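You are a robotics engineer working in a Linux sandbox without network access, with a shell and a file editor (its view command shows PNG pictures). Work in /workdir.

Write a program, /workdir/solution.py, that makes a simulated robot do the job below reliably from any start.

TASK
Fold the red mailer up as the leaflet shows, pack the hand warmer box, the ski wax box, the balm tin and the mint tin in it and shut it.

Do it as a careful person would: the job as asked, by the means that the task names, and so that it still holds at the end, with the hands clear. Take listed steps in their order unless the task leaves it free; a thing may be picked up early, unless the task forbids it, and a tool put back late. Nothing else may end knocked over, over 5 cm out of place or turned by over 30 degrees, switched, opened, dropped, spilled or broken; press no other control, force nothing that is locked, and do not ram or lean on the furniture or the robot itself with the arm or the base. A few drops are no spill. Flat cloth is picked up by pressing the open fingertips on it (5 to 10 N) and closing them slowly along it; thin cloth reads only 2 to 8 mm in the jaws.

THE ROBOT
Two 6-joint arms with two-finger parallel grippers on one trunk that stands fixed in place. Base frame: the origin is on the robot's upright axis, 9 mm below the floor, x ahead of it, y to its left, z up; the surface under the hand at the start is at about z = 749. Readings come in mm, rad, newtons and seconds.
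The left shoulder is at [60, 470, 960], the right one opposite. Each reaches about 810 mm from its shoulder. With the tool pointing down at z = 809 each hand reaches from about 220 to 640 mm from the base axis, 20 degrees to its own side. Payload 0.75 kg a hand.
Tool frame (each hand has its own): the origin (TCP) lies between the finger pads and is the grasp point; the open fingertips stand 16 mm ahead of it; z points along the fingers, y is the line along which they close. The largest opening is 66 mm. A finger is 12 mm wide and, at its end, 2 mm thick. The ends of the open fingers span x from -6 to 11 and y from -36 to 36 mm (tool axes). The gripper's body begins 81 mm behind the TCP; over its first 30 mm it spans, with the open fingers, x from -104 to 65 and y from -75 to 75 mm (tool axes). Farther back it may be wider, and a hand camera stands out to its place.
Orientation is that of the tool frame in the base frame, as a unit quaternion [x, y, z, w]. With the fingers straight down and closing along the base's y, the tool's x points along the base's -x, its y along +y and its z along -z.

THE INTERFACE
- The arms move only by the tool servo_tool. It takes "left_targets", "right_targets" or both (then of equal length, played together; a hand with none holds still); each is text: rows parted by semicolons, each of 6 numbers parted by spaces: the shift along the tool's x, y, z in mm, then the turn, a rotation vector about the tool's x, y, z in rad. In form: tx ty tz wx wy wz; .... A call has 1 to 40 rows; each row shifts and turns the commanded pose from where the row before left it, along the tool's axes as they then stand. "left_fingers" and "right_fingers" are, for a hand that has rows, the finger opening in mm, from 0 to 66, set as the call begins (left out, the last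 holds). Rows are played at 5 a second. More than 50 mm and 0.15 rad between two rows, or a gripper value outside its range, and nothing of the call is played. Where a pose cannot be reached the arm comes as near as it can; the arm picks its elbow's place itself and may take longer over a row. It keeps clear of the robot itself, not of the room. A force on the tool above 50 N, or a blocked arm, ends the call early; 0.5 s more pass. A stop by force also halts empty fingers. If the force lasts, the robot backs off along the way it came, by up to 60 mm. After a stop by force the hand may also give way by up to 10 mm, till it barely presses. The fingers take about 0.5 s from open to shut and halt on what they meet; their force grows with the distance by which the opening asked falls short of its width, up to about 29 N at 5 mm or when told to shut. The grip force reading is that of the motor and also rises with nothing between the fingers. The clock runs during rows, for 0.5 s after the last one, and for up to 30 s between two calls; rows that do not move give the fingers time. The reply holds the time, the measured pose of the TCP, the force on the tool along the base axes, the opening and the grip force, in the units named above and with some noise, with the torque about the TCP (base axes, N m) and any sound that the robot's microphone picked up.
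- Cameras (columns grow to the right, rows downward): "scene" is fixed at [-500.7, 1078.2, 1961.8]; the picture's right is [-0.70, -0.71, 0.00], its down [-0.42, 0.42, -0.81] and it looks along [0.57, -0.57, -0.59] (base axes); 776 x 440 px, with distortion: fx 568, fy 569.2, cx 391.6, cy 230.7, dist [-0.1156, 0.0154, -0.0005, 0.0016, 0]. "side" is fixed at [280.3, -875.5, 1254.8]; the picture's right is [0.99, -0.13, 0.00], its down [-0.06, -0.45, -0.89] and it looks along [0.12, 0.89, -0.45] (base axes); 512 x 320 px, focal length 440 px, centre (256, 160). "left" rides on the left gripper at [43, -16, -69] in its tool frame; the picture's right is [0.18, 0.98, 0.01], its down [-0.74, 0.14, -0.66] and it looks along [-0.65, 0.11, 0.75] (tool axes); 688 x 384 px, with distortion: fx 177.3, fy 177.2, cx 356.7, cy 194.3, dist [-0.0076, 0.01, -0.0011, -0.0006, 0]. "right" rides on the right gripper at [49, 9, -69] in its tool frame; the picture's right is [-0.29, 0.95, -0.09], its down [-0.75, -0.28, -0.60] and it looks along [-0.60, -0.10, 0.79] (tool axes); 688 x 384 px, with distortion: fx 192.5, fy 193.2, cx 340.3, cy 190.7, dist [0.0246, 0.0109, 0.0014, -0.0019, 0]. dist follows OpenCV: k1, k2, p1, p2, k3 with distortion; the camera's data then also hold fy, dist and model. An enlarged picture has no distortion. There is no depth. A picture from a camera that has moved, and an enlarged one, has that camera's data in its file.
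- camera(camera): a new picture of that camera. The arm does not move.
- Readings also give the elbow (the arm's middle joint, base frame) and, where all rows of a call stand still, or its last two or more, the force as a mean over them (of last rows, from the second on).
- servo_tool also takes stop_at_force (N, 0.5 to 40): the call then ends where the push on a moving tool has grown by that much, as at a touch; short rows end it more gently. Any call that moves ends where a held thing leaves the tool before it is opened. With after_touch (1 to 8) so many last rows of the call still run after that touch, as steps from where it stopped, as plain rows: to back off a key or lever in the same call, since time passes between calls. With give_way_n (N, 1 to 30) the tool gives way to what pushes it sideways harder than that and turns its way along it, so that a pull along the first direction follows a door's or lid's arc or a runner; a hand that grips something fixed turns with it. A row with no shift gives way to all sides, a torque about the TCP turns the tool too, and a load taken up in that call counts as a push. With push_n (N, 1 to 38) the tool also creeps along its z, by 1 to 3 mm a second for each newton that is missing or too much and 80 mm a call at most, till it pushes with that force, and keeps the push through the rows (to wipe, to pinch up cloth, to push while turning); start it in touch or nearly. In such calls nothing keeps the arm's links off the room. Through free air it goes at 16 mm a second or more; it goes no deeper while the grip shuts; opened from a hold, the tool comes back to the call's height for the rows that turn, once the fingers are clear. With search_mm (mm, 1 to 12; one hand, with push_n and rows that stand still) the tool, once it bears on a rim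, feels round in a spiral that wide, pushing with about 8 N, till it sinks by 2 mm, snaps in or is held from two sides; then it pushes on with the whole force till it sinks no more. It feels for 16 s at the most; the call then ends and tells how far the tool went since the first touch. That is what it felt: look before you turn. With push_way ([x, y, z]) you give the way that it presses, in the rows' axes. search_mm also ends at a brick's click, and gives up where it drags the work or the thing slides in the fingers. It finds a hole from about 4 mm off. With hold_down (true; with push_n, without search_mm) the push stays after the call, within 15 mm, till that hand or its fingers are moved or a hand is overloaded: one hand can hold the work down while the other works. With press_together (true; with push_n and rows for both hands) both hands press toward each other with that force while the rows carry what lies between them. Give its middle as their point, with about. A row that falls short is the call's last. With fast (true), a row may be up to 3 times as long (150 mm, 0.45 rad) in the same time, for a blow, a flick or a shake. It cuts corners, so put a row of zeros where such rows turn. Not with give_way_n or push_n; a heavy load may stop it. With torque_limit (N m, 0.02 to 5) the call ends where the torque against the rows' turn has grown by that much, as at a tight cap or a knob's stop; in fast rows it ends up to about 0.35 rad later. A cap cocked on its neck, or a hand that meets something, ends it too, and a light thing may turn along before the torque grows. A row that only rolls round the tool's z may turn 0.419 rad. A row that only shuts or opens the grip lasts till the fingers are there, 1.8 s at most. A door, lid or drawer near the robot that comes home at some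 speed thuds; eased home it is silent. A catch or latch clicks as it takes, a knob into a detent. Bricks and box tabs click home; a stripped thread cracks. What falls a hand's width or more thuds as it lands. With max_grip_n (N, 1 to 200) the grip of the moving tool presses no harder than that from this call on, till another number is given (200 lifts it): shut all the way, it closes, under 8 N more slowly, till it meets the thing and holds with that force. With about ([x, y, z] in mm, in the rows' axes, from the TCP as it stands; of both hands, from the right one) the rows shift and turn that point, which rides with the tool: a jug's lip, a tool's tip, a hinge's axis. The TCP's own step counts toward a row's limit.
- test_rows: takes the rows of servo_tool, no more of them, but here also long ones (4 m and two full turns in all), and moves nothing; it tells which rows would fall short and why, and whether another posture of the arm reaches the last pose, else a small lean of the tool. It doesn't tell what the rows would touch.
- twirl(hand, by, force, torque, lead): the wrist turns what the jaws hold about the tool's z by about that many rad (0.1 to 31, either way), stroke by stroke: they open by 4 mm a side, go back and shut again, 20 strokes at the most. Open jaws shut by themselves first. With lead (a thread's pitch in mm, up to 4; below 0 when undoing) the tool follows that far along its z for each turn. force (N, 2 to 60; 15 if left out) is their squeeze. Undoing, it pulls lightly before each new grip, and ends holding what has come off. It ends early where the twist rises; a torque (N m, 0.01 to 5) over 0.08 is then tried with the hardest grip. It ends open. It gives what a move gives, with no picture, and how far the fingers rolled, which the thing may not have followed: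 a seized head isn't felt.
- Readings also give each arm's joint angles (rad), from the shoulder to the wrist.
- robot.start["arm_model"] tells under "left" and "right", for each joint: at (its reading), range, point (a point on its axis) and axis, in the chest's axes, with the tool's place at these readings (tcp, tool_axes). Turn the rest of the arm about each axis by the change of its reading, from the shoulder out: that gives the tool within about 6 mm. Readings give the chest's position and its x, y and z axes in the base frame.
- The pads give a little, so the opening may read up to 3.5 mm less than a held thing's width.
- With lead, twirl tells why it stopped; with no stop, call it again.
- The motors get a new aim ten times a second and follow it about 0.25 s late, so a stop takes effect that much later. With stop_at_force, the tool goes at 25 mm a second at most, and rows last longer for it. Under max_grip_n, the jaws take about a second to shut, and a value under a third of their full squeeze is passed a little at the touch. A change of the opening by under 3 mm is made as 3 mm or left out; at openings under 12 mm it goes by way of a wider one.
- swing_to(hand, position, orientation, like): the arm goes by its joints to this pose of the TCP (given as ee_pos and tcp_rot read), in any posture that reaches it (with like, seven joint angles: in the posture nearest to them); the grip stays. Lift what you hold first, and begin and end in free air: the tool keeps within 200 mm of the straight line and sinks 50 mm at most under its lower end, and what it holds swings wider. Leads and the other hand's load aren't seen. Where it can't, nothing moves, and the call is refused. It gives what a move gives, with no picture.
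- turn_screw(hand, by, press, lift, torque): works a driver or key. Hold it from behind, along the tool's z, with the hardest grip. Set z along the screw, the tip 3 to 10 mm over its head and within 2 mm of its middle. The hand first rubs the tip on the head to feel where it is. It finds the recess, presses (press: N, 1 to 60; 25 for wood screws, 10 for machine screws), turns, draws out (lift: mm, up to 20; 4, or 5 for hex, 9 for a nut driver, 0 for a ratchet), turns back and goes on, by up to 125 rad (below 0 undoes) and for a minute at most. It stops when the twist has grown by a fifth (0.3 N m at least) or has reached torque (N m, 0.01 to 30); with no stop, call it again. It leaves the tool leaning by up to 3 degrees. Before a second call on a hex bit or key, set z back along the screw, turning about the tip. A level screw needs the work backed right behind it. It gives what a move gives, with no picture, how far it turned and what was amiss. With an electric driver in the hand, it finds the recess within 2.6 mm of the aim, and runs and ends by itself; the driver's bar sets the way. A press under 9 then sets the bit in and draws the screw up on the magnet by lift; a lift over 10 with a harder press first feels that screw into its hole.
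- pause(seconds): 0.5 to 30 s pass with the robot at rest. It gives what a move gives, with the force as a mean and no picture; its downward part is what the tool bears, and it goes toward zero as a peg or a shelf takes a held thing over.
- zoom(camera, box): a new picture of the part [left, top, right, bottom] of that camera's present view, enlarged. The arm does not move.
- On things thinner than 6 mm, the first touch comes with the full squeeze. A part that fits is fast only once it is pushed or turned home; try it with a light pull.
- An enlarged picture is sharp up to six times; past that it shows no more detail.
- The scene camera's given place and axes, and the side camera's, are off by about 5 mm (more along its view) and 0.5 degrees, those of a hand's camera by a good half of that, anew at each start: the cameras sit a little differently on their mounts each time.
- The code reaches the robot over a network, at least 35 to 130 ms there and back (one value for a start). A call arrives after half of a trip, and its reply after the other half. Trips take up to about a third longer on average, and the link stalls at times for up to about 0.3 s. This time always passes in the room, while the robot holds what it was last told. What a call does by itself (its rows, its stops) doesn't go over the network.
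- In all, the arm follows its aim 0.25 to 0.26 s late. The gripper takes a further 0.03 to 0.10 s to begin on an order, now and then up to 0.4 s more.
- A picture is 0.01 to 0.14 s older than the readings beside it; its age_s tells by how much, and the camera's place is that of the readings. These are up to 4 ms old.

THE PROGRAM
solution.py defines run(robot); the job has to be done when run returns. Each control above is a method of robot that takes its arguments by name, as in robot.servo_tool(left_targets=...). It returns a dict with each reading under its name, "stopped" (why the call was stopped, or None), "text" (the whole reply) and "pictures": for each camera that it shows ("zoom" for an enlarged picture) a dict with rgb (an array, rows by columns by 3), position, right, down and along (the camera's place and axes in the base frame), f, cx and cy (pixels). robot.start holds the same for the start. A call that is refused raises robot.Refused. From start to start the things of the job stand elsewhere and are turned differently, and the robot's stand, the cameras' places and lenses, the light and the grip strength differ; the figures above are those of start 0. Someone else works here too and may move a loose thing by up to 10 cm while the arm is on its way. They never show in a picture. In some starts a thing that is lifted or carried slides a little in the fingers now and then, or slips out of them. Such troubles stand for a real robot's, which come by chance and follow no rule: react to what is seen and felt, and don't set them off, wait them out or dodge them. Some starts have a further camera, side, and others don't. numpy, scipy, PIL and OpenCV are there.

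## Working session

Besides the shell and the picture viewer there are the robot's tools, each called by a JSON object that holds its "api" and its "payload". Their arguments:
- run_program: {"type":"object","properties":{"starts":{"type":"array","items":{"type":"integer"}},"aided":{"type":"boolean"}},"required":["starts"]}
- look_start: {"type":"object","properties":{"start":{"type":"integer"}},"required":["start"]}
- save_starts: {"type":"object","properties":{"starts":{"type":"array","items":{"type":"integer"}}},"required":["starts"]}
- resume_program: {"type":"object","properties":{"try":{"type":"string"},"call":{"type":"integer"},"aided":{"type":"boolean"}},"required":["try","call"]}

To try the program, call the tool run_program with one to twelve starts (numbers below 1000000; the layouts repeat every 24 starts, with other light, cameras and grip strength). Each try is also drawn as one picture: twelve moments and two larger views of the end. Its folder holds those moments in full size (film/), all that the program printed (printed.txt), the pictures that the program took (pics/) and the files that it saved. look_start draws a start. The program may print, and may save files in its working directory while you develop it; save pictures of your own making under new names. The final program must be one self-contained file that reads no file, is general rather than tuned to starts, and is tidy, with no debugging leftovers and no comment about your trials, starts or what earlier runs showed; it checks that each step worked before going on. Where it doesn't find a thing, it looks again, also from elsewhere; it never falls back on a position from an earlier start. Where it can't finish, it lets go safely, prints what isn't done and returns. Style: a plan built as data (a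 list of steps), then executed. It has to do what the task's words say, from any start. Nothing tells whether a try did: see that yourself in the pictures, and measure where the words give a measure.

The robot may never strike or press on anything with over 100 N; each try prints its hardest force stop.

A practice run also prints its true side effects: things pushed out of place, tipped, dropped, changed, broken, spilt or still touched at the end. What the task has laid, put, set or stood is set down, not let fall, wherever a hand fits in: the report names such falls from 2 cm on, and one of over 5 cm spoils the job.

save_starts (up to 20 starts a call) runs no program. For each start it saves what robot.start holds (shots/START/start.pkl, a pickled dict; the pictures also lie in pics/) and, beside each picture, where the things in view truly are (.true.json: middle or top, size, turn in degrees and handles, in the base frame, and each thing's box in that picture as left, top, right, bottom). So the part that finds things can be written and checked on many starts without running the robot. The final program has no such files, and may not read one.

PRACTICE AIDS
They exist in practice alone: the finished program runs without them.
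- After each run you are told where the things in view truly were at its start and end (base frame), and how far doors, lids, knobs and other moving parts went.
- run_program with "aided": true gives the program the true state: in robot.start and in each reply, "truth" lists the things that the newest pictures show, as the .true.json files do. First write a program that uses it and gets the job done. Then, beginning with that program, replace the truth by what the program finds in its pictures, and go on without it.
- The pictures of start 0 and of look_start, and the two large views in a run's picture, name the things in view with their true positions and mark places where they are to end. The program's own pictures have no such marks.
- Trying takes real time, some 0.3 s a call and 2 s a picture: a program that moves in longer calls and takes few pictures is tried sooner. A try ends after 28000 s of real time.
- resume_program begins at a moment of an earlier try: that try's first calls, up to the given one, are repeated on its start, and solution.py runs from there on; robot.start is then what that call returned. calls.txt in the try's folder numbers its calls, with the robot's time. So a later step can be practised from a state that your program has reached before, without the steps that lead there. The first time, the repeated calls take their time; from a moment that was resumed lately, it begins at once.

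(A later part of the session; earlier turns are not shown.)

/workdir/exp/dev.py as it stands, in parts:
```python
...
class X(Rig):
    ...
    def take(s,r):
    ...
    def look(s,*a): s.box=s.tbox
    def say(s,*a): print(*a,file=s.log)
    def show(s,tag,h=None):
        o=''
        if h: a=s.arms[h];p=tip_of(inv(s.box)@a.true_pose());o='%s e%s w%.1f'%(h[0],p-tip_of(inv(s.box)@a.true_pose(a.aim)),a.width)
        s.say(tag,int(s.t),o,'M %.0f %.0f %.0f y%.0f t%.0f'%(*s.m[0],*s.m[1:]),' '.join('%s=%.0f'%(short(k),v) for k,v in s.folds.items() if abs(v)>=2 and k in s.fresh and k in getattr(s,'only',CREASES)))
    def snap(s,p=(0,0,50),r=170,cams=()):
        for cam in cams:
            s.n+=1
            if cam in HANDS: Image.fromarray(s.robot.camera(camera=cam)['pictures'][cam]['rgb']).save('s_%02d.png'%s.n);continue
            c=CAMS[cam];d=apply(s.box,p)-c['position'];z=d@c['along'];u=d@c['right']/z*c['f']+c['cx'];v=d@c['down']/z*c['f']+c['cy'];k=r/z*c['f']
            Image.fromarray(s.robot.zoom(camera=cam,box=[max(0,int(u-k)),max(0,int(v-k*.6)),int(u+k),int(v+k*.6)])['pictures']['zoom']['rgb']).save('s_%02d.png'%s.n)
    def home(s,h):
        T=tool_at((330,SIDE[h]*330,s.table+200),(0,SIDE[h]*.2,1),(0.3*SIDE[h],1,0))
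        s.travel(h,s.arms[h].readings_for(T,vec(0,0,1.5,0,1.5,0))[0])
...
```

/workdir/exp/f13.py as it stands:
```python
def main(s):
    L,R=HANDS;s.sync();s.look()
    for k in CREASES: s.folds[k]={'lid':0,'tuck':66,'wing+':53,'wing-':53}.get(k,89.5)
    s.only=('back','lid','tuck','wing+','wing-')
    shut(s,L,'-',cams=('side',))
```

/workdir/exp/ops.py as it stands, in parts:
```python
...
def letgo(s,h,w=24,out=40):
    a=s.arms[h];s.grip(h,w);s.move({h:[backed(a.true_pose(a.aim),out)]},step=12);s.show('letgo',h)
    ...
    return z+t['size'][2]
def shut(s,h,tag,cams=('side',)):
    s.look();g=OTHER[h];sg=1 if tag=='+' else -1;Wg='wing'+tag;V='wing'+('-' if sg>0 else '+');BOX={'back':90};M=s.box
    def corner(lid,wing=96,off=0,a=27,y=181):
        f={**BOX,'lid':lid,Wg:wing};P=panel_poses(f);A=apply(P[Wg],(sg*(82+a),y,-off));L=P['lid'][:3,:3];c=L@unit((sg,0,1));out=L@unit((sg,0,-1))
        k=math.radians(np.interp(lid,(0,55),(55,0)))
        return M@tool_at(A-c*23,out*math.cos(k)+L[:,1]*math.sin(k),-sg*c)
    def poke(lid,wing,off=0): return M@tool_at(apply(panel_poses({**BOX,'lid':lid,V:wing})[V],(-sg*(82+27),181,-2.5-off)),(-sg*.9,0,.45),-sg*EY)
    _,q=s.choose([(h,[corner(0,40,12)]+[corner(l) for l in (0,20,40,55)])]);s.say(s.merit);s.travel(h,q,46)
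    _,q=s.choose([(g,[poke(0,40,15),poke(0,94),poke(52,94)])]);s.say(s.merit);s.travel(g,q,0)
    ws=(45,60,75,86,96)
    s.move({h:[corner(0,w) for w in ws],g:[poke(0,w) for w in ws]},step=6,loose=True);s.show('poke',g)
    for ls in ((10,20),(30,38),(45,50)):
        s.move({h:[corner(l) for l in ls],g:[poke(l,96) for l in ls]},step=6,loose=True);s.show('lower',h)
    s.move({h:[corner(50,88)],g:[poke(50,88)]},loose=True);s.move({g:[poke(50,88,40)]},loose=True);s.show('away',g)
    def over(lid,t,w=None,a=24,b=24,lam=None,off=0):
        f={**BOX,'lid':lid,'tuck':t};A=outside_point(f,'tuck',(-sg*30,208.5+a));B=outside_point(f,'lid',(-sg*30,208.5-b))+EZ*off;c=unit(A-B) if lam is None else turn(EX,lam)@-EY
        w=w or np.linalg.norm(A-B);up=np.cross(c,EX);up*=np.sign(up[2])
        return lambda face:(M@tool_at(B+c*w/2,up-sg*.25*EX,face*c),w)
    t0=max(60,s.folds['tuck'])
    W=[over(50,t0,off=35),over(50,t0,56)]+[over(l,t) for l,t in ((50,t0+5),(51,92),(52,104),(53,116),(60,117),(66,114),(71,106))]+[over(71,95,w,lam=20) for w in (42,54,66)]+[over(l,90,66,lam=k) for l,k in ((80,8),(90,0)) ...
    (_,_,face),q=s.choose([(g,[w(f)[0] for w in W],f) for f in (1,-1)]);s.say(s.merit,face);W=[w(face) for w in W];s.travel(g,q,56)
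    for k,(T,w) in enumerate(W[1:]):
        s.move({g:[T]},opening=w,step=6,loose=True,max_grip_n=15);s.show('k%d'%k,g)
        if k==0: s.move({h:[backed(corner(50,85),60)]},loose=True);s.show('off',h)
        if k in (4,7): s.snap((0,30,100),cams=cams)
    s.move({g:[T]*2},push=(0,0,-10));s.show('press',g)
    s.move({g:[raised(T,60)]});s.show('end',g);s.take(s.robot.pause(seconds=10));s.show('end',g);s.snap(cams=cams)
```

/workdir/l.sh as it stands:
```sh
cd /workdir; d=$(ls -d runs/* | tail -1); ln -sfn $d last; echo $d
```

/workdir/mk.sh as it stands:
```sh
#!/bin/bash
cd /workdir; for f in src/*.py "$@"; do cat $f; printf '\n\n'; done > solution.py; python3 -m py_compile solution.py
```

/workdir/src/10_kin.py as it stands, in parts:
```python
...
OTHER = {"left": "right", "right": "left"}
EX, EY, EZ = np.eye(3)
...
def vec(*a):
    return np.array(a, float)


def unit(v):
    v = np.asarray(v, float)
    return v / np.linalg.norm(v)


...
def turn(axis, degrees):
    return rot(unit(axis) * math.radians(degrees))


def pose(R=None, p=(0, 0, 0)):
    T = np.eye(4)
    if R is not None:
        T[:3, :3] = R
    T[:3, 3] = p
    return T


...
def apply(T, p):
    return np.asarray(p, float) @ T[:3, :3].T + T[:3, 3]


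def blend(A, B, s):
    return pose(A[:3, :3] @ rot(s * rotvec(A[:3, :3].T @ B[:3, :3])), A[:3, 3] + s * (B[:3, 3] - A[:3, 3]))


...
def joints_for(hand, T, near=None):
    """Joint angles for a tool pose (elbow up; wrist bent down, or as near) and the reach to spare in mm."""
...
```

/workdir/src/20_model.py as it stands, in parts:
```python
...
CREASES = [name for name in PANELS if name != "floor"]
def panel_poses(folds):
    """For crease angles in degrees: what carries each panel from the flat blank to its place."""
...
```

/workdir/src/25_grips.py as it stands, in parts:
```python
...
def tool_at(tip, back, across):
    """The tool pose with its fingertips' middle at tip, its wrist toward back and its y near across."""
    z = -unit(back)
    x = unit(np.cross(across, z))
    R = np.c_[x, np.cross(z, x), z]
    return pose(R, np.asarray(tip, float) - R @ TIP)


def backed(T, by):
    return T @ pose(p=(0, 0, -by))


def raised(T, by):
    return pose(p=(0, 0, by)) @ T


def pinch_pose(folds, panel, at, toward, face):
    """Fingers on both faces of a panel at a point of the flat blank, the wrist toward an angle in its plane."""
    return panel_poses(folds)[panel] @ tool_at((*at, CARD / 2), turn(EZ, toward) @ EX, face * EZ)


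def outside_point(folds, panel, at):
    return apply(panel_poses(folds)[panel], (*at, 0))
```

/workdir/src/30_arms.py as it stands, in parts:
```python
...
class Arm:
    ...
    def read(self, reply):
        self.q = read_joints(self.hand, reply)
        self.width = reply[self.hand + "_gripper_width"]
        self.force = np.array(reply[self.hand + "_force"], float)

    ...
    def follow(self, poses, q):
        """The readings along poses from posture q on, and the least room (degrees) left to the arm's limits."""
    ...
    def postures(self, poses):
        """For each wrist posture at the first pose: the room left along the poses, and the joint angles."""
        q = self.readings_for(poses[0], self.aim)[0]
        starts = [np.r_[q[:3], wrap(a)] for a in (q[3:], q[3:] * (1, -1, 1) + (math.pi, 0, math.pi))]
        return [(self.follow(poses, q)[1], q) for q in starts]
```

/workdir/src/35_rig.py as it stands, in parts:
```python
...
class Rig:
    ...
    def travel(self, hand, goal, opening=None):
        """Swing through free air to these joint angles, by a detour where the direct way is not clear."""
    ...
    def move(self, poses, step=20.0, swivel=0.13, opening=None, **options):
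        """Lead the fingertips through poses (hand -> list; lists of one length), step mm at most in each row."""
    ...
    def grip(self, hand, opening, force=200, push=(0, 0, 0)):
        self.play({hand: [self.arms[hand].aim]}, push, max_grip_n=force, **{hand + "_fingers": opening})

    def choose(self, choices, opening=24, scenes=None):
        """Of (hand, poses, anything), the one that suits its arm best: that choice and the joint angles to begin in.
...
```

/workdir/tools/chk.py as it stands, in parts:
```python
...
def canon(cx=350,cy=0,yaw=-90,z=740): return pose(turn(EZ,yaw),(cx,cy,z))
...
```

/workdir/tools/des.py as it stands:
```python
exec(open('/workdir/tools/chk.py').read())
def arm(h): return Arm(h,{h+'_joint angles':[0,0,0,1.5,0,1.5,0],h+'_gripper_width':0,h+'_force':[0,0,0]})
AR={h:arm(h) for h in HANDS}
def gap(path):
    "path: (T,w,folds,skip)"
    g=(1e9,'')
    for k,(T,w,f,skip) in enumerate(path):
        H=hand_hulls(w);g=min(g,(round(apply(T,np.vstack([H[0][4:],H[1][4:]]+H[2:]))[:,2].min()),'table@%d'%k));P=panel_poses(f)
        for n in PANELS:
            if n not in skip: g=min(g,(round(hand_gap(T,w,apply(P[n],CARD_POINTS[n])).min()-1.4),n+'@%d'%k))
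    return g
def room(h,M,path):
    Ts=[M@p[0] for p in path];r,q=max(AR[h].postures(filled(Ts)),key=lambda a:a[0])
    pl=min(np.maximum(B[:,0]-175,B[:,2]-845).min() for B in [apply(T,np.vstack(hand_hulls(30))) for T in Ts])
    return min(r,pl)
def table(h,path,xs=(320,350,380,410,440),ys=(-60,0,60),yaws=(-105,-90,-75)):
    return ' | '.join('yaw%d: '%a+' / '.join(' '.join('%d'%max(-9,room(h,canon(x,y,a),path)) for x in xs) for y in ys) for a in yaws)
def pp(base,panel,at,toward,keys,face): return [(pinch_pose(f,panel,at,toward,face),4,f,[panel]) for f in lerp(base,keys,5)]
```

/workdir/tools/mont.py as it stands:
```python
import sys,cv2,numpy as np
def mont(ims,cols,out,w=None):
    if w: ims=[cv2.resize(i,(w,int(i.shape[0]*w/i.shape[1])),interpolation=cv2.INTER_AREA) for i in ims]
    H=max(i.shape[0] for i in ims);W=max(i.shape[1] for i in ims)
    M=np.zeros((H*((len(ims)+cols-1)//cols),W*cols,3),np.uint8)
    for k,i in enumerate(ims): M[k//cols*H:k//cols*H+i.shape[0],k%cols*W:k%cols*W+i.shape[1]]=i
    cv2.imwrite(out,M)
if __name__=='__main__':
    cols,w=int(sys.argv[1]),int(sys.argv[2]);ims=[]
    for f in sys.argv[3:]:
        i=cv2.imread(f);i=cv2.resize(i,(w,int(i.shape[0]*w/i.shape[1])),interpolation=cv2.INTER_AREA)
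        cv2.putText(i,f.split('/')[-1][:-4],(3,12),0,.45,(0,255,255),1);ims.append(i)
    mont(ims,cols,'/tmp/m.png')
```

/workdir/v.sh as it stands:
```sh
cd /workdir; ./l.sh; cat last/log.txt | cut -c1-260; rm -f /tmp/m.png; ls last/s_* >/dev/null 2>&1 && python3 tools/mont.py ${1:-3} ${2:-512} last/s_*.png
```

View /tmp/m.png

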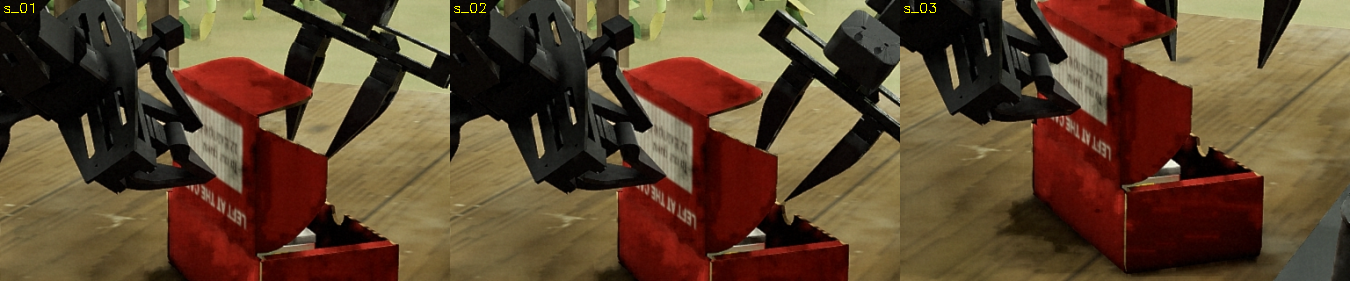

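```bash
cd /workdir; cat > /tmp/a.py <<'EOF'
exec(open('/workdir/tools/des.py').read())
B={k:90 for k in CREASES};B.update({'lid':0,'tuck':66,'wing-':50,'wing+':50})
for tk in (66,80):
 for at,psi in (((-118,168),50),((-118,163),48),((-118,163),42),((-116,158),42)):
    P=pp({**B,'tuck':tk},'wing-',at,180-psi,[{},{'wing-':96},{'lid':34,'wing+':90}],-1)
    T,w,f,k=P[-1];P=[(backed(P[0][0],35),24,*P[0][2:])]+P+[(T,12,f,k),(backed(T,25),12,f,k)]
    print(tk,at,psi,gap(P),table('left',P,xs=(380,410,440),ys=(0,50),yaws=(-90,-110)))
EOF
python3 /tmp/a.py
```

```text
66 (-118, 168) 50 (1, 'tuck@10') yaw-90: 5 5 7 / 0 1 3 | yaw-110: 7 9 12 / 2 4 8
66 (-118, 163) 48 (4, 'tuck@12') yaw-90: 2 1 2 / -3 -4 0 | yaw-110: 3 4 7 / -2 0 3
66 (-118, 163) 42 (10, 'outer-@11') yaw-90: -9 -9 -9 / -9 -9 -9 | yaw-110: -9 -9 -4 / -9 -9 0
66 (-116, 158) 42 (6, 'outer-@11') yaw-90: -9 -9 -7 / -9 -9 -7 | yaw-110: -9 -6 -5 / -9 -6 0
80 (-118, 168) 50 (-6, 'tuck@10') yaw-90: 5 5 7 / 0 1 3 | yaw-110: 7 9 12 / 2 4 8
80 (-118, 163) 48 (-3, 'tuck@12') yaw-90: 2 1 2 / -3 -4 0 | yaw-110: 3 4 7 / -2 0 3
80 (-118, 163) 42 (3, 'tuck@10') yaw-90: -9 -9 -9 / -9 -9 -9 | yaw-110: -9 -9 -4 / -9 -9 0
80 (-116, 158) 42 (3, 'tuck@12') yaw-90: -9 -9 -7 / -9 -9 -7 | yaw-110: -9 -6 -5 / -9 -6 0
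```

```bash
cd /workdir && cat > /tmp/a.py <<'EOF'
exec(open('/workdir/tools/des.py').read())
B={k:90 for k in CREASES};B.update({'lid':0,'tuck':66,'wing-':50,'wing+':50})
P=pp(B,'wing-',(-118,165),180-47,[{},{'wing-':96},{'lid':34,'wing+':90}],-1)
for M in (canon(410,0,-90),canon(410,-60,-125)):
  Ts=[M@p[0] for p in P]
  for r,q in AR['left'].postures(Ts): print(round(r),[np.degrees(a).round() for a in AR['left'].follow(Ts,q)[0][::5]])
T,w,f,k=P[-1];P=[(backed(P[0][0],35),24,*P[0][2:])]+P+[(T,12,f,k),(backed(T,25),12,f,k)]
print(table('left',P,xs=(380,410,440),ys=(-120,-60,0),yaws=(-90,-110,-130)))
EOF
python3 /tmp/a.py
```

```text
1 [array([-46.,  20., 113.,  48.,   5., -52.]), array([ -61.,   33.,   91.,   54.,   52., -100.]), array([ -72.,   46.,   99.,   94.,   71., -148.])]
1 [array([ -46.,   20.,  113., -132.,   -5.,  128.]), array([ -61.,   33.,   91., -126.,  -52.,   80.]), array([-72.,  46.,  99., -86., -71.,  32.])]
10 [array([-39.,  40.,  77., -45.,  34.,  68.]), array([-55.,  38.,  81.,  42.,  27., -58.]), array([ -60.,   45.,  104.,  142.,   50., -164.])]
-170 [array([ -39.,   40.,   77.,  135.,  -34., -112.]), array([ -55.,   38.,   81.,  222.,  -27., -238.]), array([ -60.,   45.,  104.,  322.,  -50., -344.])]
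yaw-90: 0 6 5 / 0 6 9 / 0 0 1 | yaw-110: 6 12 14 / 5 9 13 / 1 2 5 | yaw-130: 13 13 11 / 5 4 4 / -1 -1 -2
```

```bash
cd /workdir && cat > /tmp/a.py <<'EOF'
exec(open('/workdir/tools/des.py').read())
B={k:90 for k in CREASES};B.update({'lid':0,'tuck':66,'wing-':50,'wing+':50})
for w0 in (50,0):
  P=pp({**B,'wing-':w0},'wing-',(-118,165),180-47,[{},{'wing-':96},{'lid':34,'wing+':90}],-1)
  T,w,f,k=P[-1];P=[(backed(P[0][0],35),24,*P[0][2:])]+P+[(T,12,f,k),(backed(T,25),12,f,k)]
  print(gap(P),table('left',P,xs=(380,410,440),ys=(0,60,120),yaws=(-75,-60,-45,-30)))
EOF
python3 /tmp/a.py
```

```text
(5, 'tuck@10') yaw-75: -4 0 6 / -4 0 6 / -4 0 3 | yaw-60: -4 0 5 / -4 0 6 / -4 0 6 | yaw-45: -9 -9 -9 / -7 5 3 / -7 6 12 | yaw-30: -9 -9 -9 / -9 -9 -9 / 3 4 2
(5, 'tuck@10') yaw-75: -4 -3 0 / -4 0 -4 / -4 0 0 | yaw-60: -4 -1 -1 / -4 0 -2 / -4 0 0 | yaw-45: -9 -9 -9 / -7 -6 0 / -7 1 1 | yaw-30: -9 -9 -9 / -9 -9 -9 / 3 4 2
```

```bash
cd /workdir && cat > /tmp/a.py <<'EOF'
exec(open('/workdir/tools/des.py').read())
B={k:90 for k in CREASES};B.update({'lid':0,'tuck':66,'wing-':50,'wing+':50})
res=[]
for tag,sg in (('-',-1),('+',1)):
  W='wing'+tag;V='wing'+('+' if sg<0 else '-')
  P=pp(B,W,(sg*118,165),90-sg*43,[{},{W:96},{'lid':34,V:90}],sg)
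  T,w,f,k=P[-1];P=[(backed(P[0][0],35),24,*P[0][2:])]+P[::2]+[(backed(T,25),12,f,k)]
  K=[(tool_at(apply(panel_poses({**B,'lid':l,V:a})[V],(-sg*109,176,-3)),(-sg*.8,0,.6),-sg*EY*fc),) for fc in (1,-1) for l,a in ((0,30),(0,96),(34,96))]
  for x in (320,360,400,440,470,500):
    for y in (-120,-60,0,60,120):
      for a in range(-240,0,15):
        M=canon(x,y,a)
        if min(joints_for('left',M@p[0])[1] for p in (P[0],P[-1]))<12: continue
        r=max(room('right',M,K[:3]),room('right',M,K[3:]))
        if r>8: res.append((round(min(r,room('left',M,P))),tag,x,y,a))
res.sort(reverse=True);print(res[:30])
EOF
python3 /tmp/a.py
```

```text
[(20, '+', 320, 0, -225), (19, '-', 440, 120, -150), (18, '+', 320, 120, -240), (17, '-', 500, -60, -105), (17, '-', 470, 120, -150), (17, '-', 440, -120, -120), (16, '-', 400, -120, -120), (16, '+', 320, 60, -240), (15, '-', 500, -60, -120), (15, '-', 470, -60, -105), (15, '-', 470, -120, -120), (15, '+', 320, -60, -225), (14, '-', 470, -60, -120), (14, '-', 440, -60, -120), (14, '-', 400, 120, -150), (13, '-', 440, -120, -105), (12, '-', 500, 0, -105), (12, '-', 500, -60, -90), (12, '-', 470, 0, -75), (12, '-', 440, 60, -150), (12, '+', 360, 0, -225), (12, '+', 320, 60, -225), (11, '-', 470, -60, -90), (11, '-', 470, -120, -105), (11, '-', 440, -60, -105), (11, '-', 400, -60, -120), (11, '+', 360, 120, -240), (11, '+', 360, -120, -210), (10, '-', 400, 60, -150), (10, '+', 360, 60, -240)]
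```

```bash
cd /workdir && python3 - <<'EOF'
t=open('exp/ops.py').read()
i=t.index("def shut(")
t=t[:i]+'''def shut(s,h,tag,M,cams=('side',)):
    s.look();g=OTHER[h];sg=1 if tag=='+' else -1;Wg='wing'+tag;V='wing'+('-' if sg>0 else '+');BOX={'back':90};w0=s.folds[Wg]
    def pin(lid,wing,M=M): return M@pinch_pose({**BOX,'lid':lid,Wg:wing},Wg,(sg*118,165),90-sg*43,sg)
    def poke(lid,wing,off=0): return M@tool_at(apply(panel_poses({**BOX,'lid':lid,V:wing})[V],(-sg*(82+32),172,-2.5-off)),(-sg*.8,0,.6),-sg*EY)
    s.home(g)
    P=[backed(pin(0,w0,s.box),35),pin(0,w0,s.box)]+[pin(0,w0,blend(s.box,M,u)) for u in (.25,.5,.75,1)]
    _,q=s.choose([(h,P+[pin(0,96),pin(34,96)])]);s.say(s.merit);s.travel(h,q,20);s.move({h:P[1:2]},step=8);s.grip(h,0);s.move({h:P[2:]},step=8);s.show('moved',h);s.look()
    _,q=s.choose([(g,[poke(0,40,15),poke(0,94),poke(34,94)])]);s.say(s.merit);s.travel(g,q,0)
    ws=(45,60,75,86,95)
    s.move({h:[pin(0,max(w,w0)) for w in ws],g:[poke(0,w) for w in ws]},step=6,loose=True);s.show('poke',g)
    for ls in ((10,20),(28,34)):
        s.move({h:[pin(l,95) for l in ls],g:[poke(l,95) for l in ls]},step=6,loose=True);s.show('lower',h)
    s.move({h:[pin(34,90)],g:[poke(34,88)]},loose=True);s.move({g:[poke(34,88,40)]},loose=True);s.show('away',g);s.snap((0,30,100),cams=cams)
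    def over(lid,t,w=None,a=35,b=33,lam=None,off=0):
        f={**BOX,'lid':lid,'tuck':t};A=outside_point(f,'tuck',(-sg*25,208.5+a));B=outside_point(f,'lid',(-sg*25,208.5-b));c=unit(A-B) if lam is None else turn(EX,lam)@-EY
        w=w or np.linalg.norm(A-B);up=np.cross(c,EX);up*=np.sign(up[2])
        return lambda face:(M@tool_at(B+c*w/2+up*off,up-sg*.25*EX,face*c),w)
    t0=max(60,s.folds['tuck'])
    W=[over(34,t0,off=35),over(34,t0)]+[over(l,t) for l,t in ((40,t0+5),(45,88),(49,102),(53,116),(60,117),(65,114))]+[over(70,106,a=28)]+[over(70,95,w,lam=20) for w in (50,66)]+[over(l,90,66,lam=k) for l,k in ((80,8),(90,0))]
    (_,_,face),q=s.choose([(g,[w(f)[0] for w in W],f) for f in (1,-1)]);s.say(s.merit,face);W=[w(face) for w in W];s.travel(g,q,W[0][1])
    for k,(T,w) in enumerate(W[1:]):
        s.move({g:[T]},opening=w,step=6,loose=True,max_grip_n=15);s.show('k%d'%k,g)
        if k==0: letgo(s,h,12,25);s.move({h:[pose(p=M[:3,:3]@vec(sg*50,0,20))@backed(pin(34,90),25)]})
        if k in (4,7): s.snap((0,30,100),cams=cams)
    s.move({g:[T]*2},push=(0,0,-10));s.show('press',g)
    s.move({g:[raised(T,60)]});s.show('end',g);s.take(s.robot.pause(seconds=10));s.show('end',g);s.snap(cams=cams)
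'''
open('exp/ops.py','w').write(t)
EOF
sed -i "s/    shut(s,L,'-',cams=('side',))/    M=place(450,-70,-113);s.home(L);grab(s,R,'wing+',(114,172),35,[],faces=(1,),go=False);s.move({R:[M@pinch_pose(s.folds,'wing+',(114,172),35,1)]},step=8);letgo(s,R);s.look()\n    shut(s,L,'-',s.box,cams=('side',))/" exp/f13.py
./mk.sh exp/dev.py exp/ops.py exp/f13.py;  python3 tools/fake.py 378 44 -88;cut -c1-100 /tmp/fk/log.txt | grep -v ' e\[';python3 tools/fake.py 450 -70 -113; cut -c1-100 /tmp/fk/log.txt | grep -v ' e\['
```

```text
EXC no posture of the arm has room for this
ok
wing+ right 1 [  55.7   16.3  122.2 -131.3   17.3  143.7] 0.79
0.27889747726947706
0.9538382753615443
[('run', 575), ('main', 738), ('shut', 724), ('choose', 522)] Trouble('no posture of the arm has roo
ok
wing+ right 1 [  53.8   11.3  130.7 -104.8   32.6  134.2] 0.94
0.8934487844777701
0.9598694875786594
0.4556316367773192 1
```

{"api": "resume_program", "payload": {"try": "050_start14", "call": 456, "aided": true}}

```text
start 14: the program ran to its end; ended at 1053 s after 55 calls; force stops 0; side effects: post box left dust is still touched; picture: runs/052_start14/film.png
truly, at the start (base frame, mm): red mailer middle [357.0, 6.0, 735.0], turned -93.0 degrees; hand warmer box middle [453.0, -316.0, 741.0], turned -24.0 degrees; red mailer inside top [361.0, 6.0, 736.0], turned -93.0 degrees; ski wax box middle [340.0, -300.0, 742.0], turned 87.0 degrees; balm tin middle [326.0, 293.0, 742.0], turned -116.0 degrees; mint tin middle [445.0, 304.0, 742.0], turned -64.0 degrees; red mailer left wall top middle [364.0, 161.0, 735.0], turned to -0.0 degrees (shut 90.0, open 0.0); red mailer left outer wall middle [363.0, 128.0, 735.0], turned to -0.0 degrees (shut 90.0, open 0.0); red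 mailer left inner wall middle [366.0, 192.0, 735.0], turned to -0.0 degrees (shut 90.0, open 0.0); red mailer left back ear middle [441.0, 115.0, 735.0], turned to 0.0 degrees (shut 90.0, open 0.0); red mailer left front ear middle [283.0, 122.0, 735.0], turned to -0.0 degrees (shut 90.0, open 0.0); red mailer left lid wing middle [521.0, 102.0, 735.0], turned to 0.0 degrees (shut 90.0, open 0.0); red mailer back wall middle [438.0, 2.0, 735.0], turned to -0.0 degrees (shut 90.0, open 0.0); red mailer front wall middle [277.0, 10.0, 735.0], turned to 0.0 degrees (shut 90.0, open 0.0); red mailer lid middle [516.0, -1.0, 735.0], turned to -0.0 degrees (shut 90.0, open 0.0); red mailer right front ear middle [273.0, -103.0, 735.0], turned to -0.0 degrees (shut 90.0, open 0.0)
truly, at the end (base frame, mm): red mailer middle [383.0, -52.0, 735.0], turned -106.0 degrees; hand warmer box middle [390.0, -19.0, 744.0], turned 163.0 degrees; red mailer inside top [387.0, -53.0, 736.0], turned -106.0 degrees; ski wax box middle [373.0, -81.0, 745.0], turned 163.0 degrees; balm tin middle [391.0, -15.0, 761.0], turned -17.0 degrees; mint tin middle [372.0, -79.0, 763.0], turned 163.0 degrees; red mailer tuck flap middle [396.0, -56.0, 894.0], turned to 76.2 degrees (shut 90.0, open 0.0); red mailer left lid wing middle [434.0, 29.0, 840.0], turned to 62.1 degrees (shut 90.0, open 0.0); red mailer lid middle [426.0, -64.0, 842.0], turned to 8.0 degrees (shut 90.0, open 0.0); red mailer left wall top middle [407.0, 35.0, 793.0], turned to 82.3 degrees (shut 90.0, open 0.0); red mailer right lid wing middle [385.0, -152.0, 840.0], turned to 51.1 degrees (shut 90.0, open 0.0); red mailer left outer wall middle [408.0, 38.0, 764.0], turned to 89.6 degrees (shut 90.0, open 0.0); red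 mailer left inner wall middle [406.0, 31.0, 765.0], turned to 96.9 degrees (shut 90.0, open 0.0); red mailer right wall top middle [358.0, -139.0, 792.0], turned to 94.7 degrees (shut 90.0, open 0.0); red mailer back wall middle [433.0, -66.0, 764.0], turned to 89.7 degrees (shut 90.0, open 0.0); red mailer right inner wall middle [359.0, -135.0, 764.0], turned to 84.5 degrees (shut 90.0, open 0.0)
truly, parts that move: red mailer left wall top turns from 90 (shut) to 0 (open) degrees: -0 at the start, -0 to 82.3 on the way, 82.3 at the end; red mailer left outer wall turns from 90 (shut) to 0 (open) degrees: -0 at the start, -0 to 89.6 on the way, 89.6 at the end; red mailer left inner wall turns from 90 (shut) to 0 (open) degrees: -0 at the start, -0 to 99.5 on the way, 96.9 at the end; red mailer left back ear turns from 90 (shut) to 0 (open) degrees: 0 at the start, 0 to 89.5 on the way, 89.4 at the end; red mailer left front ear turns from 90 (shut) to 0 (open) degrees: -0 at the start, -0 to 89.4 on the way, 89.4 at the end; red mailer left lid wing turns from 90 (shut) to 0 (open) degrees: 0 at the start, 0 to 101.1 on the way, 62.1 at the end; red mailer back wall turns from 90 (shut) to 0 (open) degrees: -0 at the start, -0 to 91.3 on the way, 89.7 at the end; red mailer front wall turns from 90 (shut) to 0 (open) degrees: 0 at the start, 0 to 89.5 on the way, 89.5 at the end
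```

```bash
cd /workdir && ./v.sh 4 400
```

```text
runs/052_start14
wing+ right 1 [ 56.3  16.6 122.5  48.4 -18.7 -35.8] 0.88
at 975 r e[ 0.8 -0.1 -2.3] w23.7 M 378 45 735 y-88 t0 B=90 tuck=66 w+=53 w-=53
shut 977 r e[ 0.3 -0.3 -2.5] w1.8 M 378 44 735 y-88 t0 B=90 tuck=66 w+=53 w-=53
letgo 984 r e[-0.4  1.   0.7] w23.7 M 441 -74 735 y-107 t0 B=90 tuck=66 w+=53 w-=53
0.7608289455142989
moved 995 l e[ 0.2  1.  -0.1] w1.8 M 442 -74 735 y-107 t0 B=90 tuck=66 w-=52
0.9609404265062782
poke 1003 r e[ 0.7  1.4 -0.8] w0.0 M 439 -65 735 y-111 t0 B=89 tuck=66 w+=84 w-=100
lower 1005 l e[-4.2  2.9  1.5] w1.8 M 441 -65 735 y-112 t0 tuck=66 w+=77 w-=101
lower 1006 l e[-3.3  5.5  8.7] w1.8 M 442 -66 736 y-112 t1 tuck=66 w+=78 w-=101
away 1009 r e[-1.   0.9 -0.1] w0.0 M 439 -68 735 y-111 t0 B=92 tuck=66 w+=78 w-=94
0.6932895165531416 1
k0 1017 r e[-0.1  2.3  0.7] w58.9 M 439 -68 735 y-110 t0 B=90 lid=26 tuck=84 w+=70 w-=94
letgo 1020 l e[-0.9  0.8 -1.2] w12.0 M 433 -67 735 y-107 t0 B=90 lid=24 tuck=89 w+=53 w-=81
k1 1023 r e[-1.5  1.7  5.2] w55.9 M 430 -65 735 y-108 t0 B=90 lid=25 tuck=97 w+=53 w-=81
k2 1024 r e[-3.   2.6  7.6] w49.9 M 428 -64 735 y-109 t0 lid=25 tuck=115 w+=52 w-=81
k3 1025 r e[-4.6  3.  10.5] w43.9 M 426 -63 735 y-109 t0 lid=26 tuck=128 w+=52 w-=82
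k4 1027 r e[-4.5  3.1 12.1] w39.1 M 424 -62 735 y-109 t0 lid=26 tuck=135 w+=52 w-=82
TEXT ['stopped in row 3 (right hand): the held thing left the tool; the commanded pose is now the measured one']
k5 1031 r e[-0.8  0.4  1.3] w38.9 M 399 -56 735 y-107 t0 B=91 lid=20 tuck=125 w+=51 w-=76
k6 1033 r e[-0.8  1.9  2.9] w39.6 M 387 -52 735 y-105 t0 B=91 lid=19 tuck=91 w+=51 w-=70
k7 1034 r e[-1.7  1.2  1. ] w39.1 M 386 -51 735 y-105 t0 B=91 lid=17 tuck=92 w+=51 w-=68
k8 1036 r e[-0.7  0.   0.4] w50.1 M 386 -51 735 y-105 t0 B=91 lid=13 tuck=88 w+=51 w-=65
k9 1037 r e[-1.5  1.1  0.7] w66.0 M 386 -52 735 y-105 t0 B=91 lid=14 tuck=88 w+=51 w-=64
k10 1038 r e[-0.9  2.7  3.7] w66.0 M 386 -52 735 y-105 t0 B=91 lid=11 tuck=88 w+=51 w-=61
k11 1039 r e[-5.   6.3 15.9] w66.0 M 385 -51 735 y-105 t0 B=90 lid=5 tuck=88 w+=51 w-=64
press 1040 r e[-5.   6.3 15.9] w66.0 M 385 -51 735 y-105 t0 B=90 lid=5 tuck=88 w+=51 w-=64
end 1042 r e[ 0.2  2.1 -0.6] w66.0 M 383 -52 735 y-106 t0 B=91 lid=8 tuck=76 w+=51 w-=62
end 1053 r e[-0.4  2.4 -0. ] w66.0 M 383 -52 735 y-106 t0 B=91 lid=8 tuck=76 w+=51 w-=62
```

View /tmp/m.png

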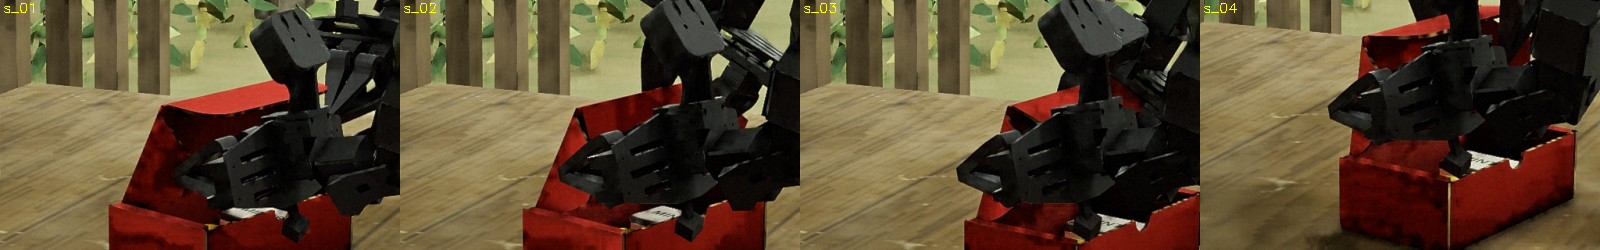

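```bash
cd /workdir && python3 - <<'EOF'
t=open('exp/ops.py').read()
t=t.replace("s.move({h:[pin(0,max(w,w0)) for w in ws],g:[poke(0,w) for w in ws]}","s.move({h:[pin(0,max(w,w0)) for w in (65,85,95,96,96)],g:[poke(0,w) for w in (45,60,80,100,115)]}").replace("g:[poke(l,95) for l in ls]","g:[poke(l,115) for l in ls]").replace("(-sg*(82+32),172,","(-sg*(82+36),172,")
t=t.replace("s.move({h:[pin(34,90)],g:[poke(34,88)]},loose=True)","s.move({h:[pin(34,91)],g:[poke(34,88)]},loose=True)")
open('exp/ops.py','w').write(t)
EOF
sed -i "/M=place(450/d" exp/f13.py; ./mk.sh exp/dev.py exp/ops.py exp/f13.py; grep -E " (98[3-5])\." last/calls.txt
```

```text
467 984.3 s servo_tool
```

{"api": "resume_program", "payload": {"try": "052_start14", "call": 467, "aided": true}}

```text
start 14: the program ran to its end; ended at 1055 s after 46 calls; force stops 0; side effects: none; picture: runs/053_start14/film.png
truly, at the start (base frame, mm): red mailer middle [357.0, 6.0, 735.0], turned -93.0 degrees; hand warmer box middle [453.0, -316.0, 741.0], turned -24.0 degrees; red mailer inside top [361.0, 6.0, 736.0], turned -93.0 degrees; ski wax box middle [340.0, -300.0, 742.0], turned 87.0 degrees; balm tin middle [326.0, 293.0, 742.0], turned -116.0 degrees; mint tin middle [445.0, 304.0, 742.0], turned -64.0 degrees; red mailer left wall top middle [364.0, 161.0, 735.0], turned to -0.0 degrees (shut 90.0, open 0.0); red mailer left outer wall middle [363.0, 128.0, 735.0], turned to -0.0 degrees (shut 90.0, open 0.0); red mailer left inner wall middle [366.0, 192.0, 735.0], turned to -0.0 degrees (shut 90.0, open 0.0); red mailer left back ear middle [441.0, 115.0, 735.0], turned to 0.0 degrees (shut 90.0, open 0.0); red mailer left front ear middle [283.0, 122.0, 735.0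], turned to -0.0 degrees (shut 90.0, open 0.0); red mailer left lid wing middle [521.0, 102.0, 735.0], turned to 0.0 degrees (shut 90.0, open 0.0); red mailer back wall middle [438.0, 2.0, 735.0], turned to -0.0 degrees (shut 90.0, open 0.0); red mailer front wall middle [277.0, 10.0, 735.0], turned to 0.0 degrees (shut 90.0, open 0.0); red mailer lid middle [516.0, -1.0, 735.0], turned to -0.0 degrees (shut 90.0, open 0.0); red mailer right front ear middle [273.0, -103.0, 735.0], turned to -0.0 degrees (shut 90.0, open 0.0)
truly, at the end (base frame, mm): red mailer middle [437.0, -78.0, 735.0], turned -108.0 degrees; hand warmer box middle [446.0, -45.0, 744.0], turned 161.0 degrees; red mailer inside top [440.0, -79.0, 736.0], turned -108.0 degrees; ski wax box middle [423.0, -107.0, 745.0], turned 161.0 degrees; balm tin middle [447.0, -42.0, 761.0], turned -20.0 degrees; mint tin middle [423.0, -105.0, 763.0], turned 160.0 degrees; red mailer left wall top middle [465.0, 8.0, 793.0], turned to 79.7 degrees (shut 90.0, open 0.0); red mailer lid middle [437.0, -78.0, 790.0], turned to 91.5 degrees (shut 90.0, open 0.0); red mailer left outer wall middle [466.0, 11.0, 764.0], turned to 89.6 degrees (shut 90.0, open 0.0); red mailer front wall middle [387.0, -62.0, 763.0], turned to 89.3 degrees (shut 90.0, open 0.0); red mailer tuck flap middle [390.0, -63.0, 763.0], turned to 88.1 degrees (shut 90.0, open 0.0); red mailer left lid wing middle [463.0, 0.0, 769.0], turned to 88.9 degrees (shut 90.0, open 0.0); red mailer left inner wall middle [463.0, 4.0, 766.0], turned to 99.5 degrees (shut 90.0, open 0.0); red mailer right wall top middle [409.0, -164.0, 793.0], turned to 83.0 degrees (shut 90.0, open 0.0); red mailer right lid wing middle [412.0, -157.0, 769.0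], turned to 88.9 degrees (shut 90.0, open 0.0); red mailer right front ear middle [381.0, -155.0, 763.0], turned to 89.4 degrees (shut 90.0, open 0.0)
truly, parts that move: red mailer left wall top turns from 90 (shut) to 0 (open) degrees: -0 at the start, -0 to 79.7 on the way, 79.7 at the end; red mailer left outer wall turns from 90 (shut) to 0 (open) degrees: -0 at the start, -0 to 89.6 on the way, 89.6 at the end; red mailer left inner wall turns from 90 (shut) to 0 (open) degrees: -0 at the start, -0 to 99.5 on the way, 99.5 at the end; red mailer left back ear turns from 90 (shut) to 0 (open) degrees: 0 at the start, 0 to 89.5 on the way, 89.5 at the end; red mailer left front ear turns from 90 (shut) to 0 (open) degrees: -0 at the start, -0 to 89.4 on the way, 89.4 at the end; red mailer left lid wing turns from 90 (shut) to 0 (open) degrees: 0 at the start, 0 to 94.4 on the way, 88.9 at the end; red mailer back wall turns from 90 (shut) to 0 (open) degrees: -0 at the start, -0 to 91.3 on the way, 91.3 at the end; red mailer front wall turns from 90 (shut) to 0 (open) degrees: 0 at the start, 0 to 89.5 on the way, 89.3 at the end
```

```bash
cd /workdir && ./v.sh 4 400
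```

```text
runs/053_start14
0.7644236064510571
moved 997 l e[ 1.1 -0.2 -0.2] w1.8 M 442 -74 735 y-107 t0 B=90 tuck=66 w-=53
0.9612725169809095
poke 1005 r e[ 0.8 -1.4 -2.2] w0.0 M 446 -74 735 y-105 t0 tuck=66 w+=110 w-=94
lower 1007 l e[-2.8  2.7  1. ] w1.8 M 452 -75 735 y-102 t0 B=90 w+=110 w-=91
lower 1009 l e[-1.1  2.3  0.5] w1.8 M 450 -75 735 y-104 t1 w+=110 w-=92
away 1011 r e[-0.9  0.9 -0.5] w0.0 M 446 -74 735 y-105 t0 B=90 w+=86 w-=90
0.5659747580862815 1
k0 1020 r e[0.  4.5 2.9] w58.7 M 445 -74 735 y-106 t0 B=91 lid=32 tuck=66 w+=86 w-=90
letgo 1022 l e[ 0.2  0.2 -1.3] w11.7 M 445 -74 735 y-106 t0 B=91 lid=32 tuck=66 w+=86 w-=86
k1 1025 r e[-1.1  2.4  3.6] w58.7 M 442 -73 735 y-107 t0 lid=36 tuck=75 w+=87 w-=87
k2 1027 r e[-2.4  0.7  4.3] w51.8 M 440 -72 735 y-107 t0 lid=39 tuck=95 w+=87 w-=87
k3 1028 r e[-4.7 -1.1  5.3] w45.1 M 441 -71 735 y-107 t0 lid=44 tuck=105 w+=88 w-=88
k4 1029 r e[-3.6 -0.   5.3] w38.6 M 444 -73 735 y-106 t0 lid=50 tuck=114 w+=88 w-=88
TEXT ['stopped in row 3 (right hand): the held thing left the tool; the commanded pose is now the measured one']
k5 1034 r e[-2.1  0.3  2.1] w37.3 M 447 -75 735 y-106 t0 lid=60 tuck=112 w+=88 w-=88
k6 1035 r e[-2.   1.3  3.8] w38.4 M 448 -76 735 y-106 t0 lid=64 tuck=109 w+=88 w-=88
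k7 1036 r e[-1.5  1.6  2.2] w37.7 M 447 -77 735 y-106 t0 lid=70 tuck=104 w+=88 w-=88
k8 1037 r e[-1.7  1.9  3.6] w49.9 M 444 -76 735 y-106 t0 lid=67 tuck=104 w+=88 w-=88
k9 1039 r e[-3.1  2.9  6.2] w66.0 M 440 -75 735 y-108 t0 lid=64 tuck=105 w+=88 w-=88
k10 1040 r e[-1.5 -0.7  1.4] w66.0 M 438 -75 735 y-108 t0 lid=78 tuck=99 w+=89 w-=89
k11 1041 r e[-1.2 -0.6  2.1] w66.0 M 438 -75 735 y-108 t0 lid=89 tuck=91 w+=89 w-=89
press 1042 r e[-0.1 -1.1 -1.5] w65.8 M 437 -76 735 y-108 t0 lid=92 tuck=88 w+=89
end 1044 r e[-0.4  0.5 -1.3] w66.0 M 437 -78 735 y-108 t0 lid=92 tuck=88 w+=89 w-=89
end 1055 r e[-0.4  0.5 -1.3] w66.0 M 437 -78 735 y-108 t0 lid=92 tuck=88 w+=89 w-=89
```

```bash
cd /workdir; cat tools/cal1.py tools/cal2.py; ls runs/008_start10 runs/008_start10/pics | head -30; grep -l "views\|cal" exp/e*.py
```

```text
import pickle,sys,glob
sys.path.insert(0,'/workdir')
from solution import *
from scipy.ndimage import map_coordinates
from scipy.optimize import least_squares
def campose(c): 
    R=np.array([c['right'],c['down'],c['along']]).T;u,_,v=np.linalg.svd(R);return pose(u@v,c['position'])
def proj(c,P):
    z=np.maximum(P[...,2],1e-3);x=P[...,0]/z;y=P[...,1]/z
    k1,k2,p1,p2,k3=c.get('dist',[0]*5);r=np.minimum(x*x+y*y,9);g=1+k1*r+k2*r*r
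    return np.stack([(x*g+2*p1*x*y+p2*(r+2*x*x))*c['f']+c['cx']-.5,(y*g+p1*(r+2*y*y)+2*p2*x*y)*c.get('fy',c['f'])+c['cy']-.5],-1)
pts=[];nrm=[]
for n,(par,at,ax,o) in PANELS.items():
    for a,b in zip(o,np.roll(o,-1,0)):
        L=np.linalg.norm(b-a);t=(b-a)/L;nn=vec(t[1],-t[0])
        for s in np.arange(2,L-1.9,3):
            p=a+t*s
            if max(inside_by(PANELS[m][3],np.array([p+nn*d for d in (1,3,6)])).max() for m in PANELS if m!=n)<-.5:
                pts.append([*p,CARD]);nrm.append([*nn,0])
pts=np.array(pts);nrm=np.array(nrm)
def fit(c,rgb,C,M,T,dbg=None):
    f=rgb.astype(np.float32)
    red=cv2.GaussianBlur(np.clip(f[...,0]-1.6*f[...,1],0,None),(0,0),.7)
    mask=np.zeros(red.shape,np.uint8)
    for h in hand_hulls(66)[:2]:
        h=np.vstack([h[:4]*(1-s)+h[4:8]*s for s in np.linspace(0,1.2,8)])
        P=apply(inv(C)@T,h);P=P[P[:,2]>3]
        cv2.fillConvexPoly(mask,cv2.convexHull(np.clip(proj(c,P),-3000,3000).astype(np.int32)),1)
    mask=cv2.dilate(mask,np.ones((19,19),np.uint8))
    X=inv(C)@M;X0=X.copy();x=np.zeros(6)
    for rng in (35,30,25,20,14,10,7,5,4,3,3):
        P=apply(X,pts);uv=proj(c,P);tan=proj(c,apply(X,pts+.5*np.cross(EZ,nrm)))-uv;out=proj(c,apply(X,pts+.5*nrm))-uv
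        n=np.c_[tan[:,1],-tan[:,0]];n/=np.linalg.norm(n,axis=1)[:,None]+1e-9;n*=np.sign((n*out).sum(1))[:,None]
        ok=(P[:,2]>20)&(uv[:,0]>4)&(uv[:,0]<red.shape[1]-5)&(uv[:,1]>4)&(uv[:,1]<red.shape[0]-5)&(np.hypot(P[:,0],P[:,1])<2.4*P[:,2])
        i=np.where(ok)[0];s=np.arange(-rng,rng+.01,.5)
        S=uv[i,None]+s[None,:,None]*n[i,None]
        V=map_coordinates(red,[S[...,1],S[...,0]],order=1,mode='nearest');K=map_coordinates(mask,[S[...,1],S[...,0]],order=0,mode='nearest')
        G=(V[:,:-2]-V[:,2:])*(K[:,1:-1]==0);k=np.clip(G.argmax(1),1,G.shape[1]-2);a=np.arange(len(i))
        g0,g1,g2=G[a,k-1],G[a,k],G[a,k+1]
        d=s[k+1]+.5*np.clip((g2-g0)/(2*(2*g1-g0-g2)+1e-6),-1,1)
        good=(g1>5)&(g0>0)&(g2>0);i=i[good];d=d[good]
        if len(i)<20: return None
        J=np.stack([((proj(c,apply(pose(rot(e[3:]*1e-4),e[:3]*1e-2),P[i]))-uv[i])*n[i]).sum(1) for e in np.eye(6)],1)/vec(1e-2,1e-2,1e-2,1e-4,1e-4,1e-4)
        dx=np.zeros(6);Pr=np.diag(1/vec(12,12,12,.07,.07,.07)**2)
        for it in range(6):
            w=1/(1+((d-J@dx)/(rng/6))**2)/(rng/2)**2
            H=J.T@(J*w[:,None])+Pr
            dx=np.linalg.solve(H,J.T@(w*d)-Pr@x)
        X=pose(rot(dx[3:]),dx[:3])@X;D=X@inv(X0);x=np.r_[D[:3,3],rotvec(D[:3,:3])]
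    res=d-J@dx
    if dbg is not None:
        im=rgb[...,::-1].copy();im[mask>0]//=2
        for u in proj(c,apply(X0,pts))[ok]: cv2.circle(im,tuple(np.clip(u,-999,999).astype(int)),1,(255,255,0),-1)
        for u in uv[i]: cv2.circle(im,tuple(np.round(u).astype(int)),1,(0,255,0),-1)
        dbg.append(im)
    inl=np.abs(res)<1
    return M@inv(X),np.median(np.abs(res)),inl.sum(),np.sqrt(np.diag(np.linalg.inv(H))),(pts[i][inl],(uv[i]+d[:,None]*n[i])[inl],n[i][inl])
if __name__=='__main__':
  from tools.mont import mont
  for s in (10,14):
    m,data,pics,st=pickle.load(open(f'runs/008_start{s}/cal.pkl','rb'))
    files=[f for f in sorted(glob.glob(f'runs/008_start{s}/pics/*.png')) if '/000_' not in f]
    M=pose(turn(EZ,m['yaw']),(*m['centre'][:2],m['centre'][2]-1.4))
    dbg=[];out=[]
    for f,(k,c) in zip(files,pics):
        h,qs,r=data[k];T=rd(r,h);C=campose(c)
        o=fit(c,cv2.imread(f)[...,::-1],C,M,T,dbg)
        if o is None: continue
        Tt=o[0]@inv(C)@T
        out.append((h,k,c,o))
        if len(out)%12==0: print(h[0],np.round(apply(Tt,TIP)-apply(T,TIP),1),np.round(np.degrees(rotvec(Tt[:3,:3]@T[:3,:3].T)),1),round(o[1],2),o[2],np.round(o[3][:3],1),np.round(np.degrees(joints_for(h,Tt)[0]-read_joints(h,r)),1),np.round((inv(T)@C)[:3,3],1))
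    pickle.dump(out,open(f'/tmp/fit{s}.pkl','wb'))
  mont(dbg[::20],3,'/tmp/m.png',560)
import sys
sys.path.insert(0,'/workdir');sys.path.insert(0,'/workdir/tools')
from cal1 import *
np.set_printoptions(precision=2,suppress=True,linewidth=200)
def tw(x): return pose(rot(np.radians(x[3:6])),x[:3])
def grav(h,q):
    L=links(h,q);ms=[(1,(10,0,200),.8),(2,(0,0,105),.32),(3,(0,0,51),.41),(4,(0,0,46),.115),(5,(-10,0,115),.6)]
    t=np.zeros(6)
    for k,p,m in ms:
        P=apply(L[k],p)
        for j in range(k+1):
            ax=L[j][:3,:3]@(EZ,EY,EY,EZ,EY,EZ)[j];t[j]+=ax@np.cross(P-L[j][:3,3],-EZ*9.81*m)/1000
    return t
for s in (10,14):
  m,data,pics,st=pickle.load(open(f'runs/008_start{s}/cal.pkl','rb'))
  M=pose(turn(EZ,m['yaw']),(*m['centre'][:2],m['centre'][2]-1.4))
  for h in HANDS:
    obs=[]
    for hh,k,c,o in pickle.load(open(f'/tmp/fit{s}.pkl','rb')):
        if hh==h and o[2]>90 and o[1]<.32 and o[3][:3].max()<3:
            r=data[k][2];q=read_joints(h,r);qp=read_joints(h,data[k-1][2])
            obs.append(dict(c=c,C=campose(c),T=forward(h,q),q=q,e=o[4],Ct=o[0],sd=o[3],g=grav(h,q),dirn=np.tanh((q-qp)/.004)))
    ms=[inv(o['T'])@o['C'] for o in obs]
    Mo=pose(Rotation.from_matrix([a[:3,:3] for a in ms]).mean().as_matrix(),np.mean([a[:3,3] for a in ms],0))
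    for o in obs: o['q2']=joints_for(h,o['C']@inv(Mo))[0]
    print(s,h,len(obs),'q2-q',np.degrees(np.std([o['q2']-o['q'] for o in obs],0)))
    def cam(x,o):
        S=pose(p=M[:3,3])
        return S@tw(x[12:18])@inv(S)@forward(h,o['q2']+np.radians(x[6:12]+x[18:24]*o['g']+x[24:30]*o['dirn']+x[30:36]*np.tanh(o['g']/.03)))@tw(x[:6])@Mo
    for name,idx in (('tool',[*range(6),12,13,14,17]),('tool+q',[*range(11),12,13,14,17]),('+flex',[*range(11),12,13,14,17,19,20,21,22]),('+dir',[*range(11),12,13,14,17,19,20,21,22,*range(24,30)]),('+lash',[*range(11),12,13,14,17,19,20,21,22,33,34,35])):
        sig=np.r_[[10]*6,[3]*6,[.5]*6,[3]*18]
        def f(y):
            x=np.zeros(36);x[idx]=y
            return np.concatenate([((proj(o['c'],apply(inv(cam(x,o))@M,o['e'][0][::3]))-o['e'][1][::3])*o['e'][2][::3]).sum(1) for o in obs]+[y/sig[idx]])
        r=least_squares(f,np.zeros(len(idx)));r=least_squares(f,r.x,loss='soft_l1',f_scale=.5)
        x=np.zeros(36);x[idx]=r.x
        e=np.array([apply(cam(x,o)@inv(Mo),TIP)-apply(o['Ct']@inv(Mo),TIP) for o in obs if o['sd'][:3].max()<1.0])
        print('  ',name,'px %.2f'%np.median(np.abs(r.fun)),'tip rms',np.sqrt((e**2).mean(0)),r.x)
runs/008_start10:
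cal.pkl
calls.txt
film
film.png
pics
printed.txt
solution.py

runs/008_start10/pics:
000_left.json
000_left.png
000_right.json
000_right.png
000_scene.json
000_scene.png
000_side.json
000_side.png
005_left.json
005_left.png
008_left.json
008_left.png
013_left.json
013_left.png
017_left.json
017_left.png
021_left.json
021_left.png
024_left.json
024_left.png
exp/e2.py
```

```bash
cd /workdir && python3 tools/mont.py 4 480 $(for i in 0 1 2 3 4 5 7 8 9 11 12 13 15 17 21 22; do echo shots/$i/pics/000_scene.png; done)
```

```text
(no output)
```

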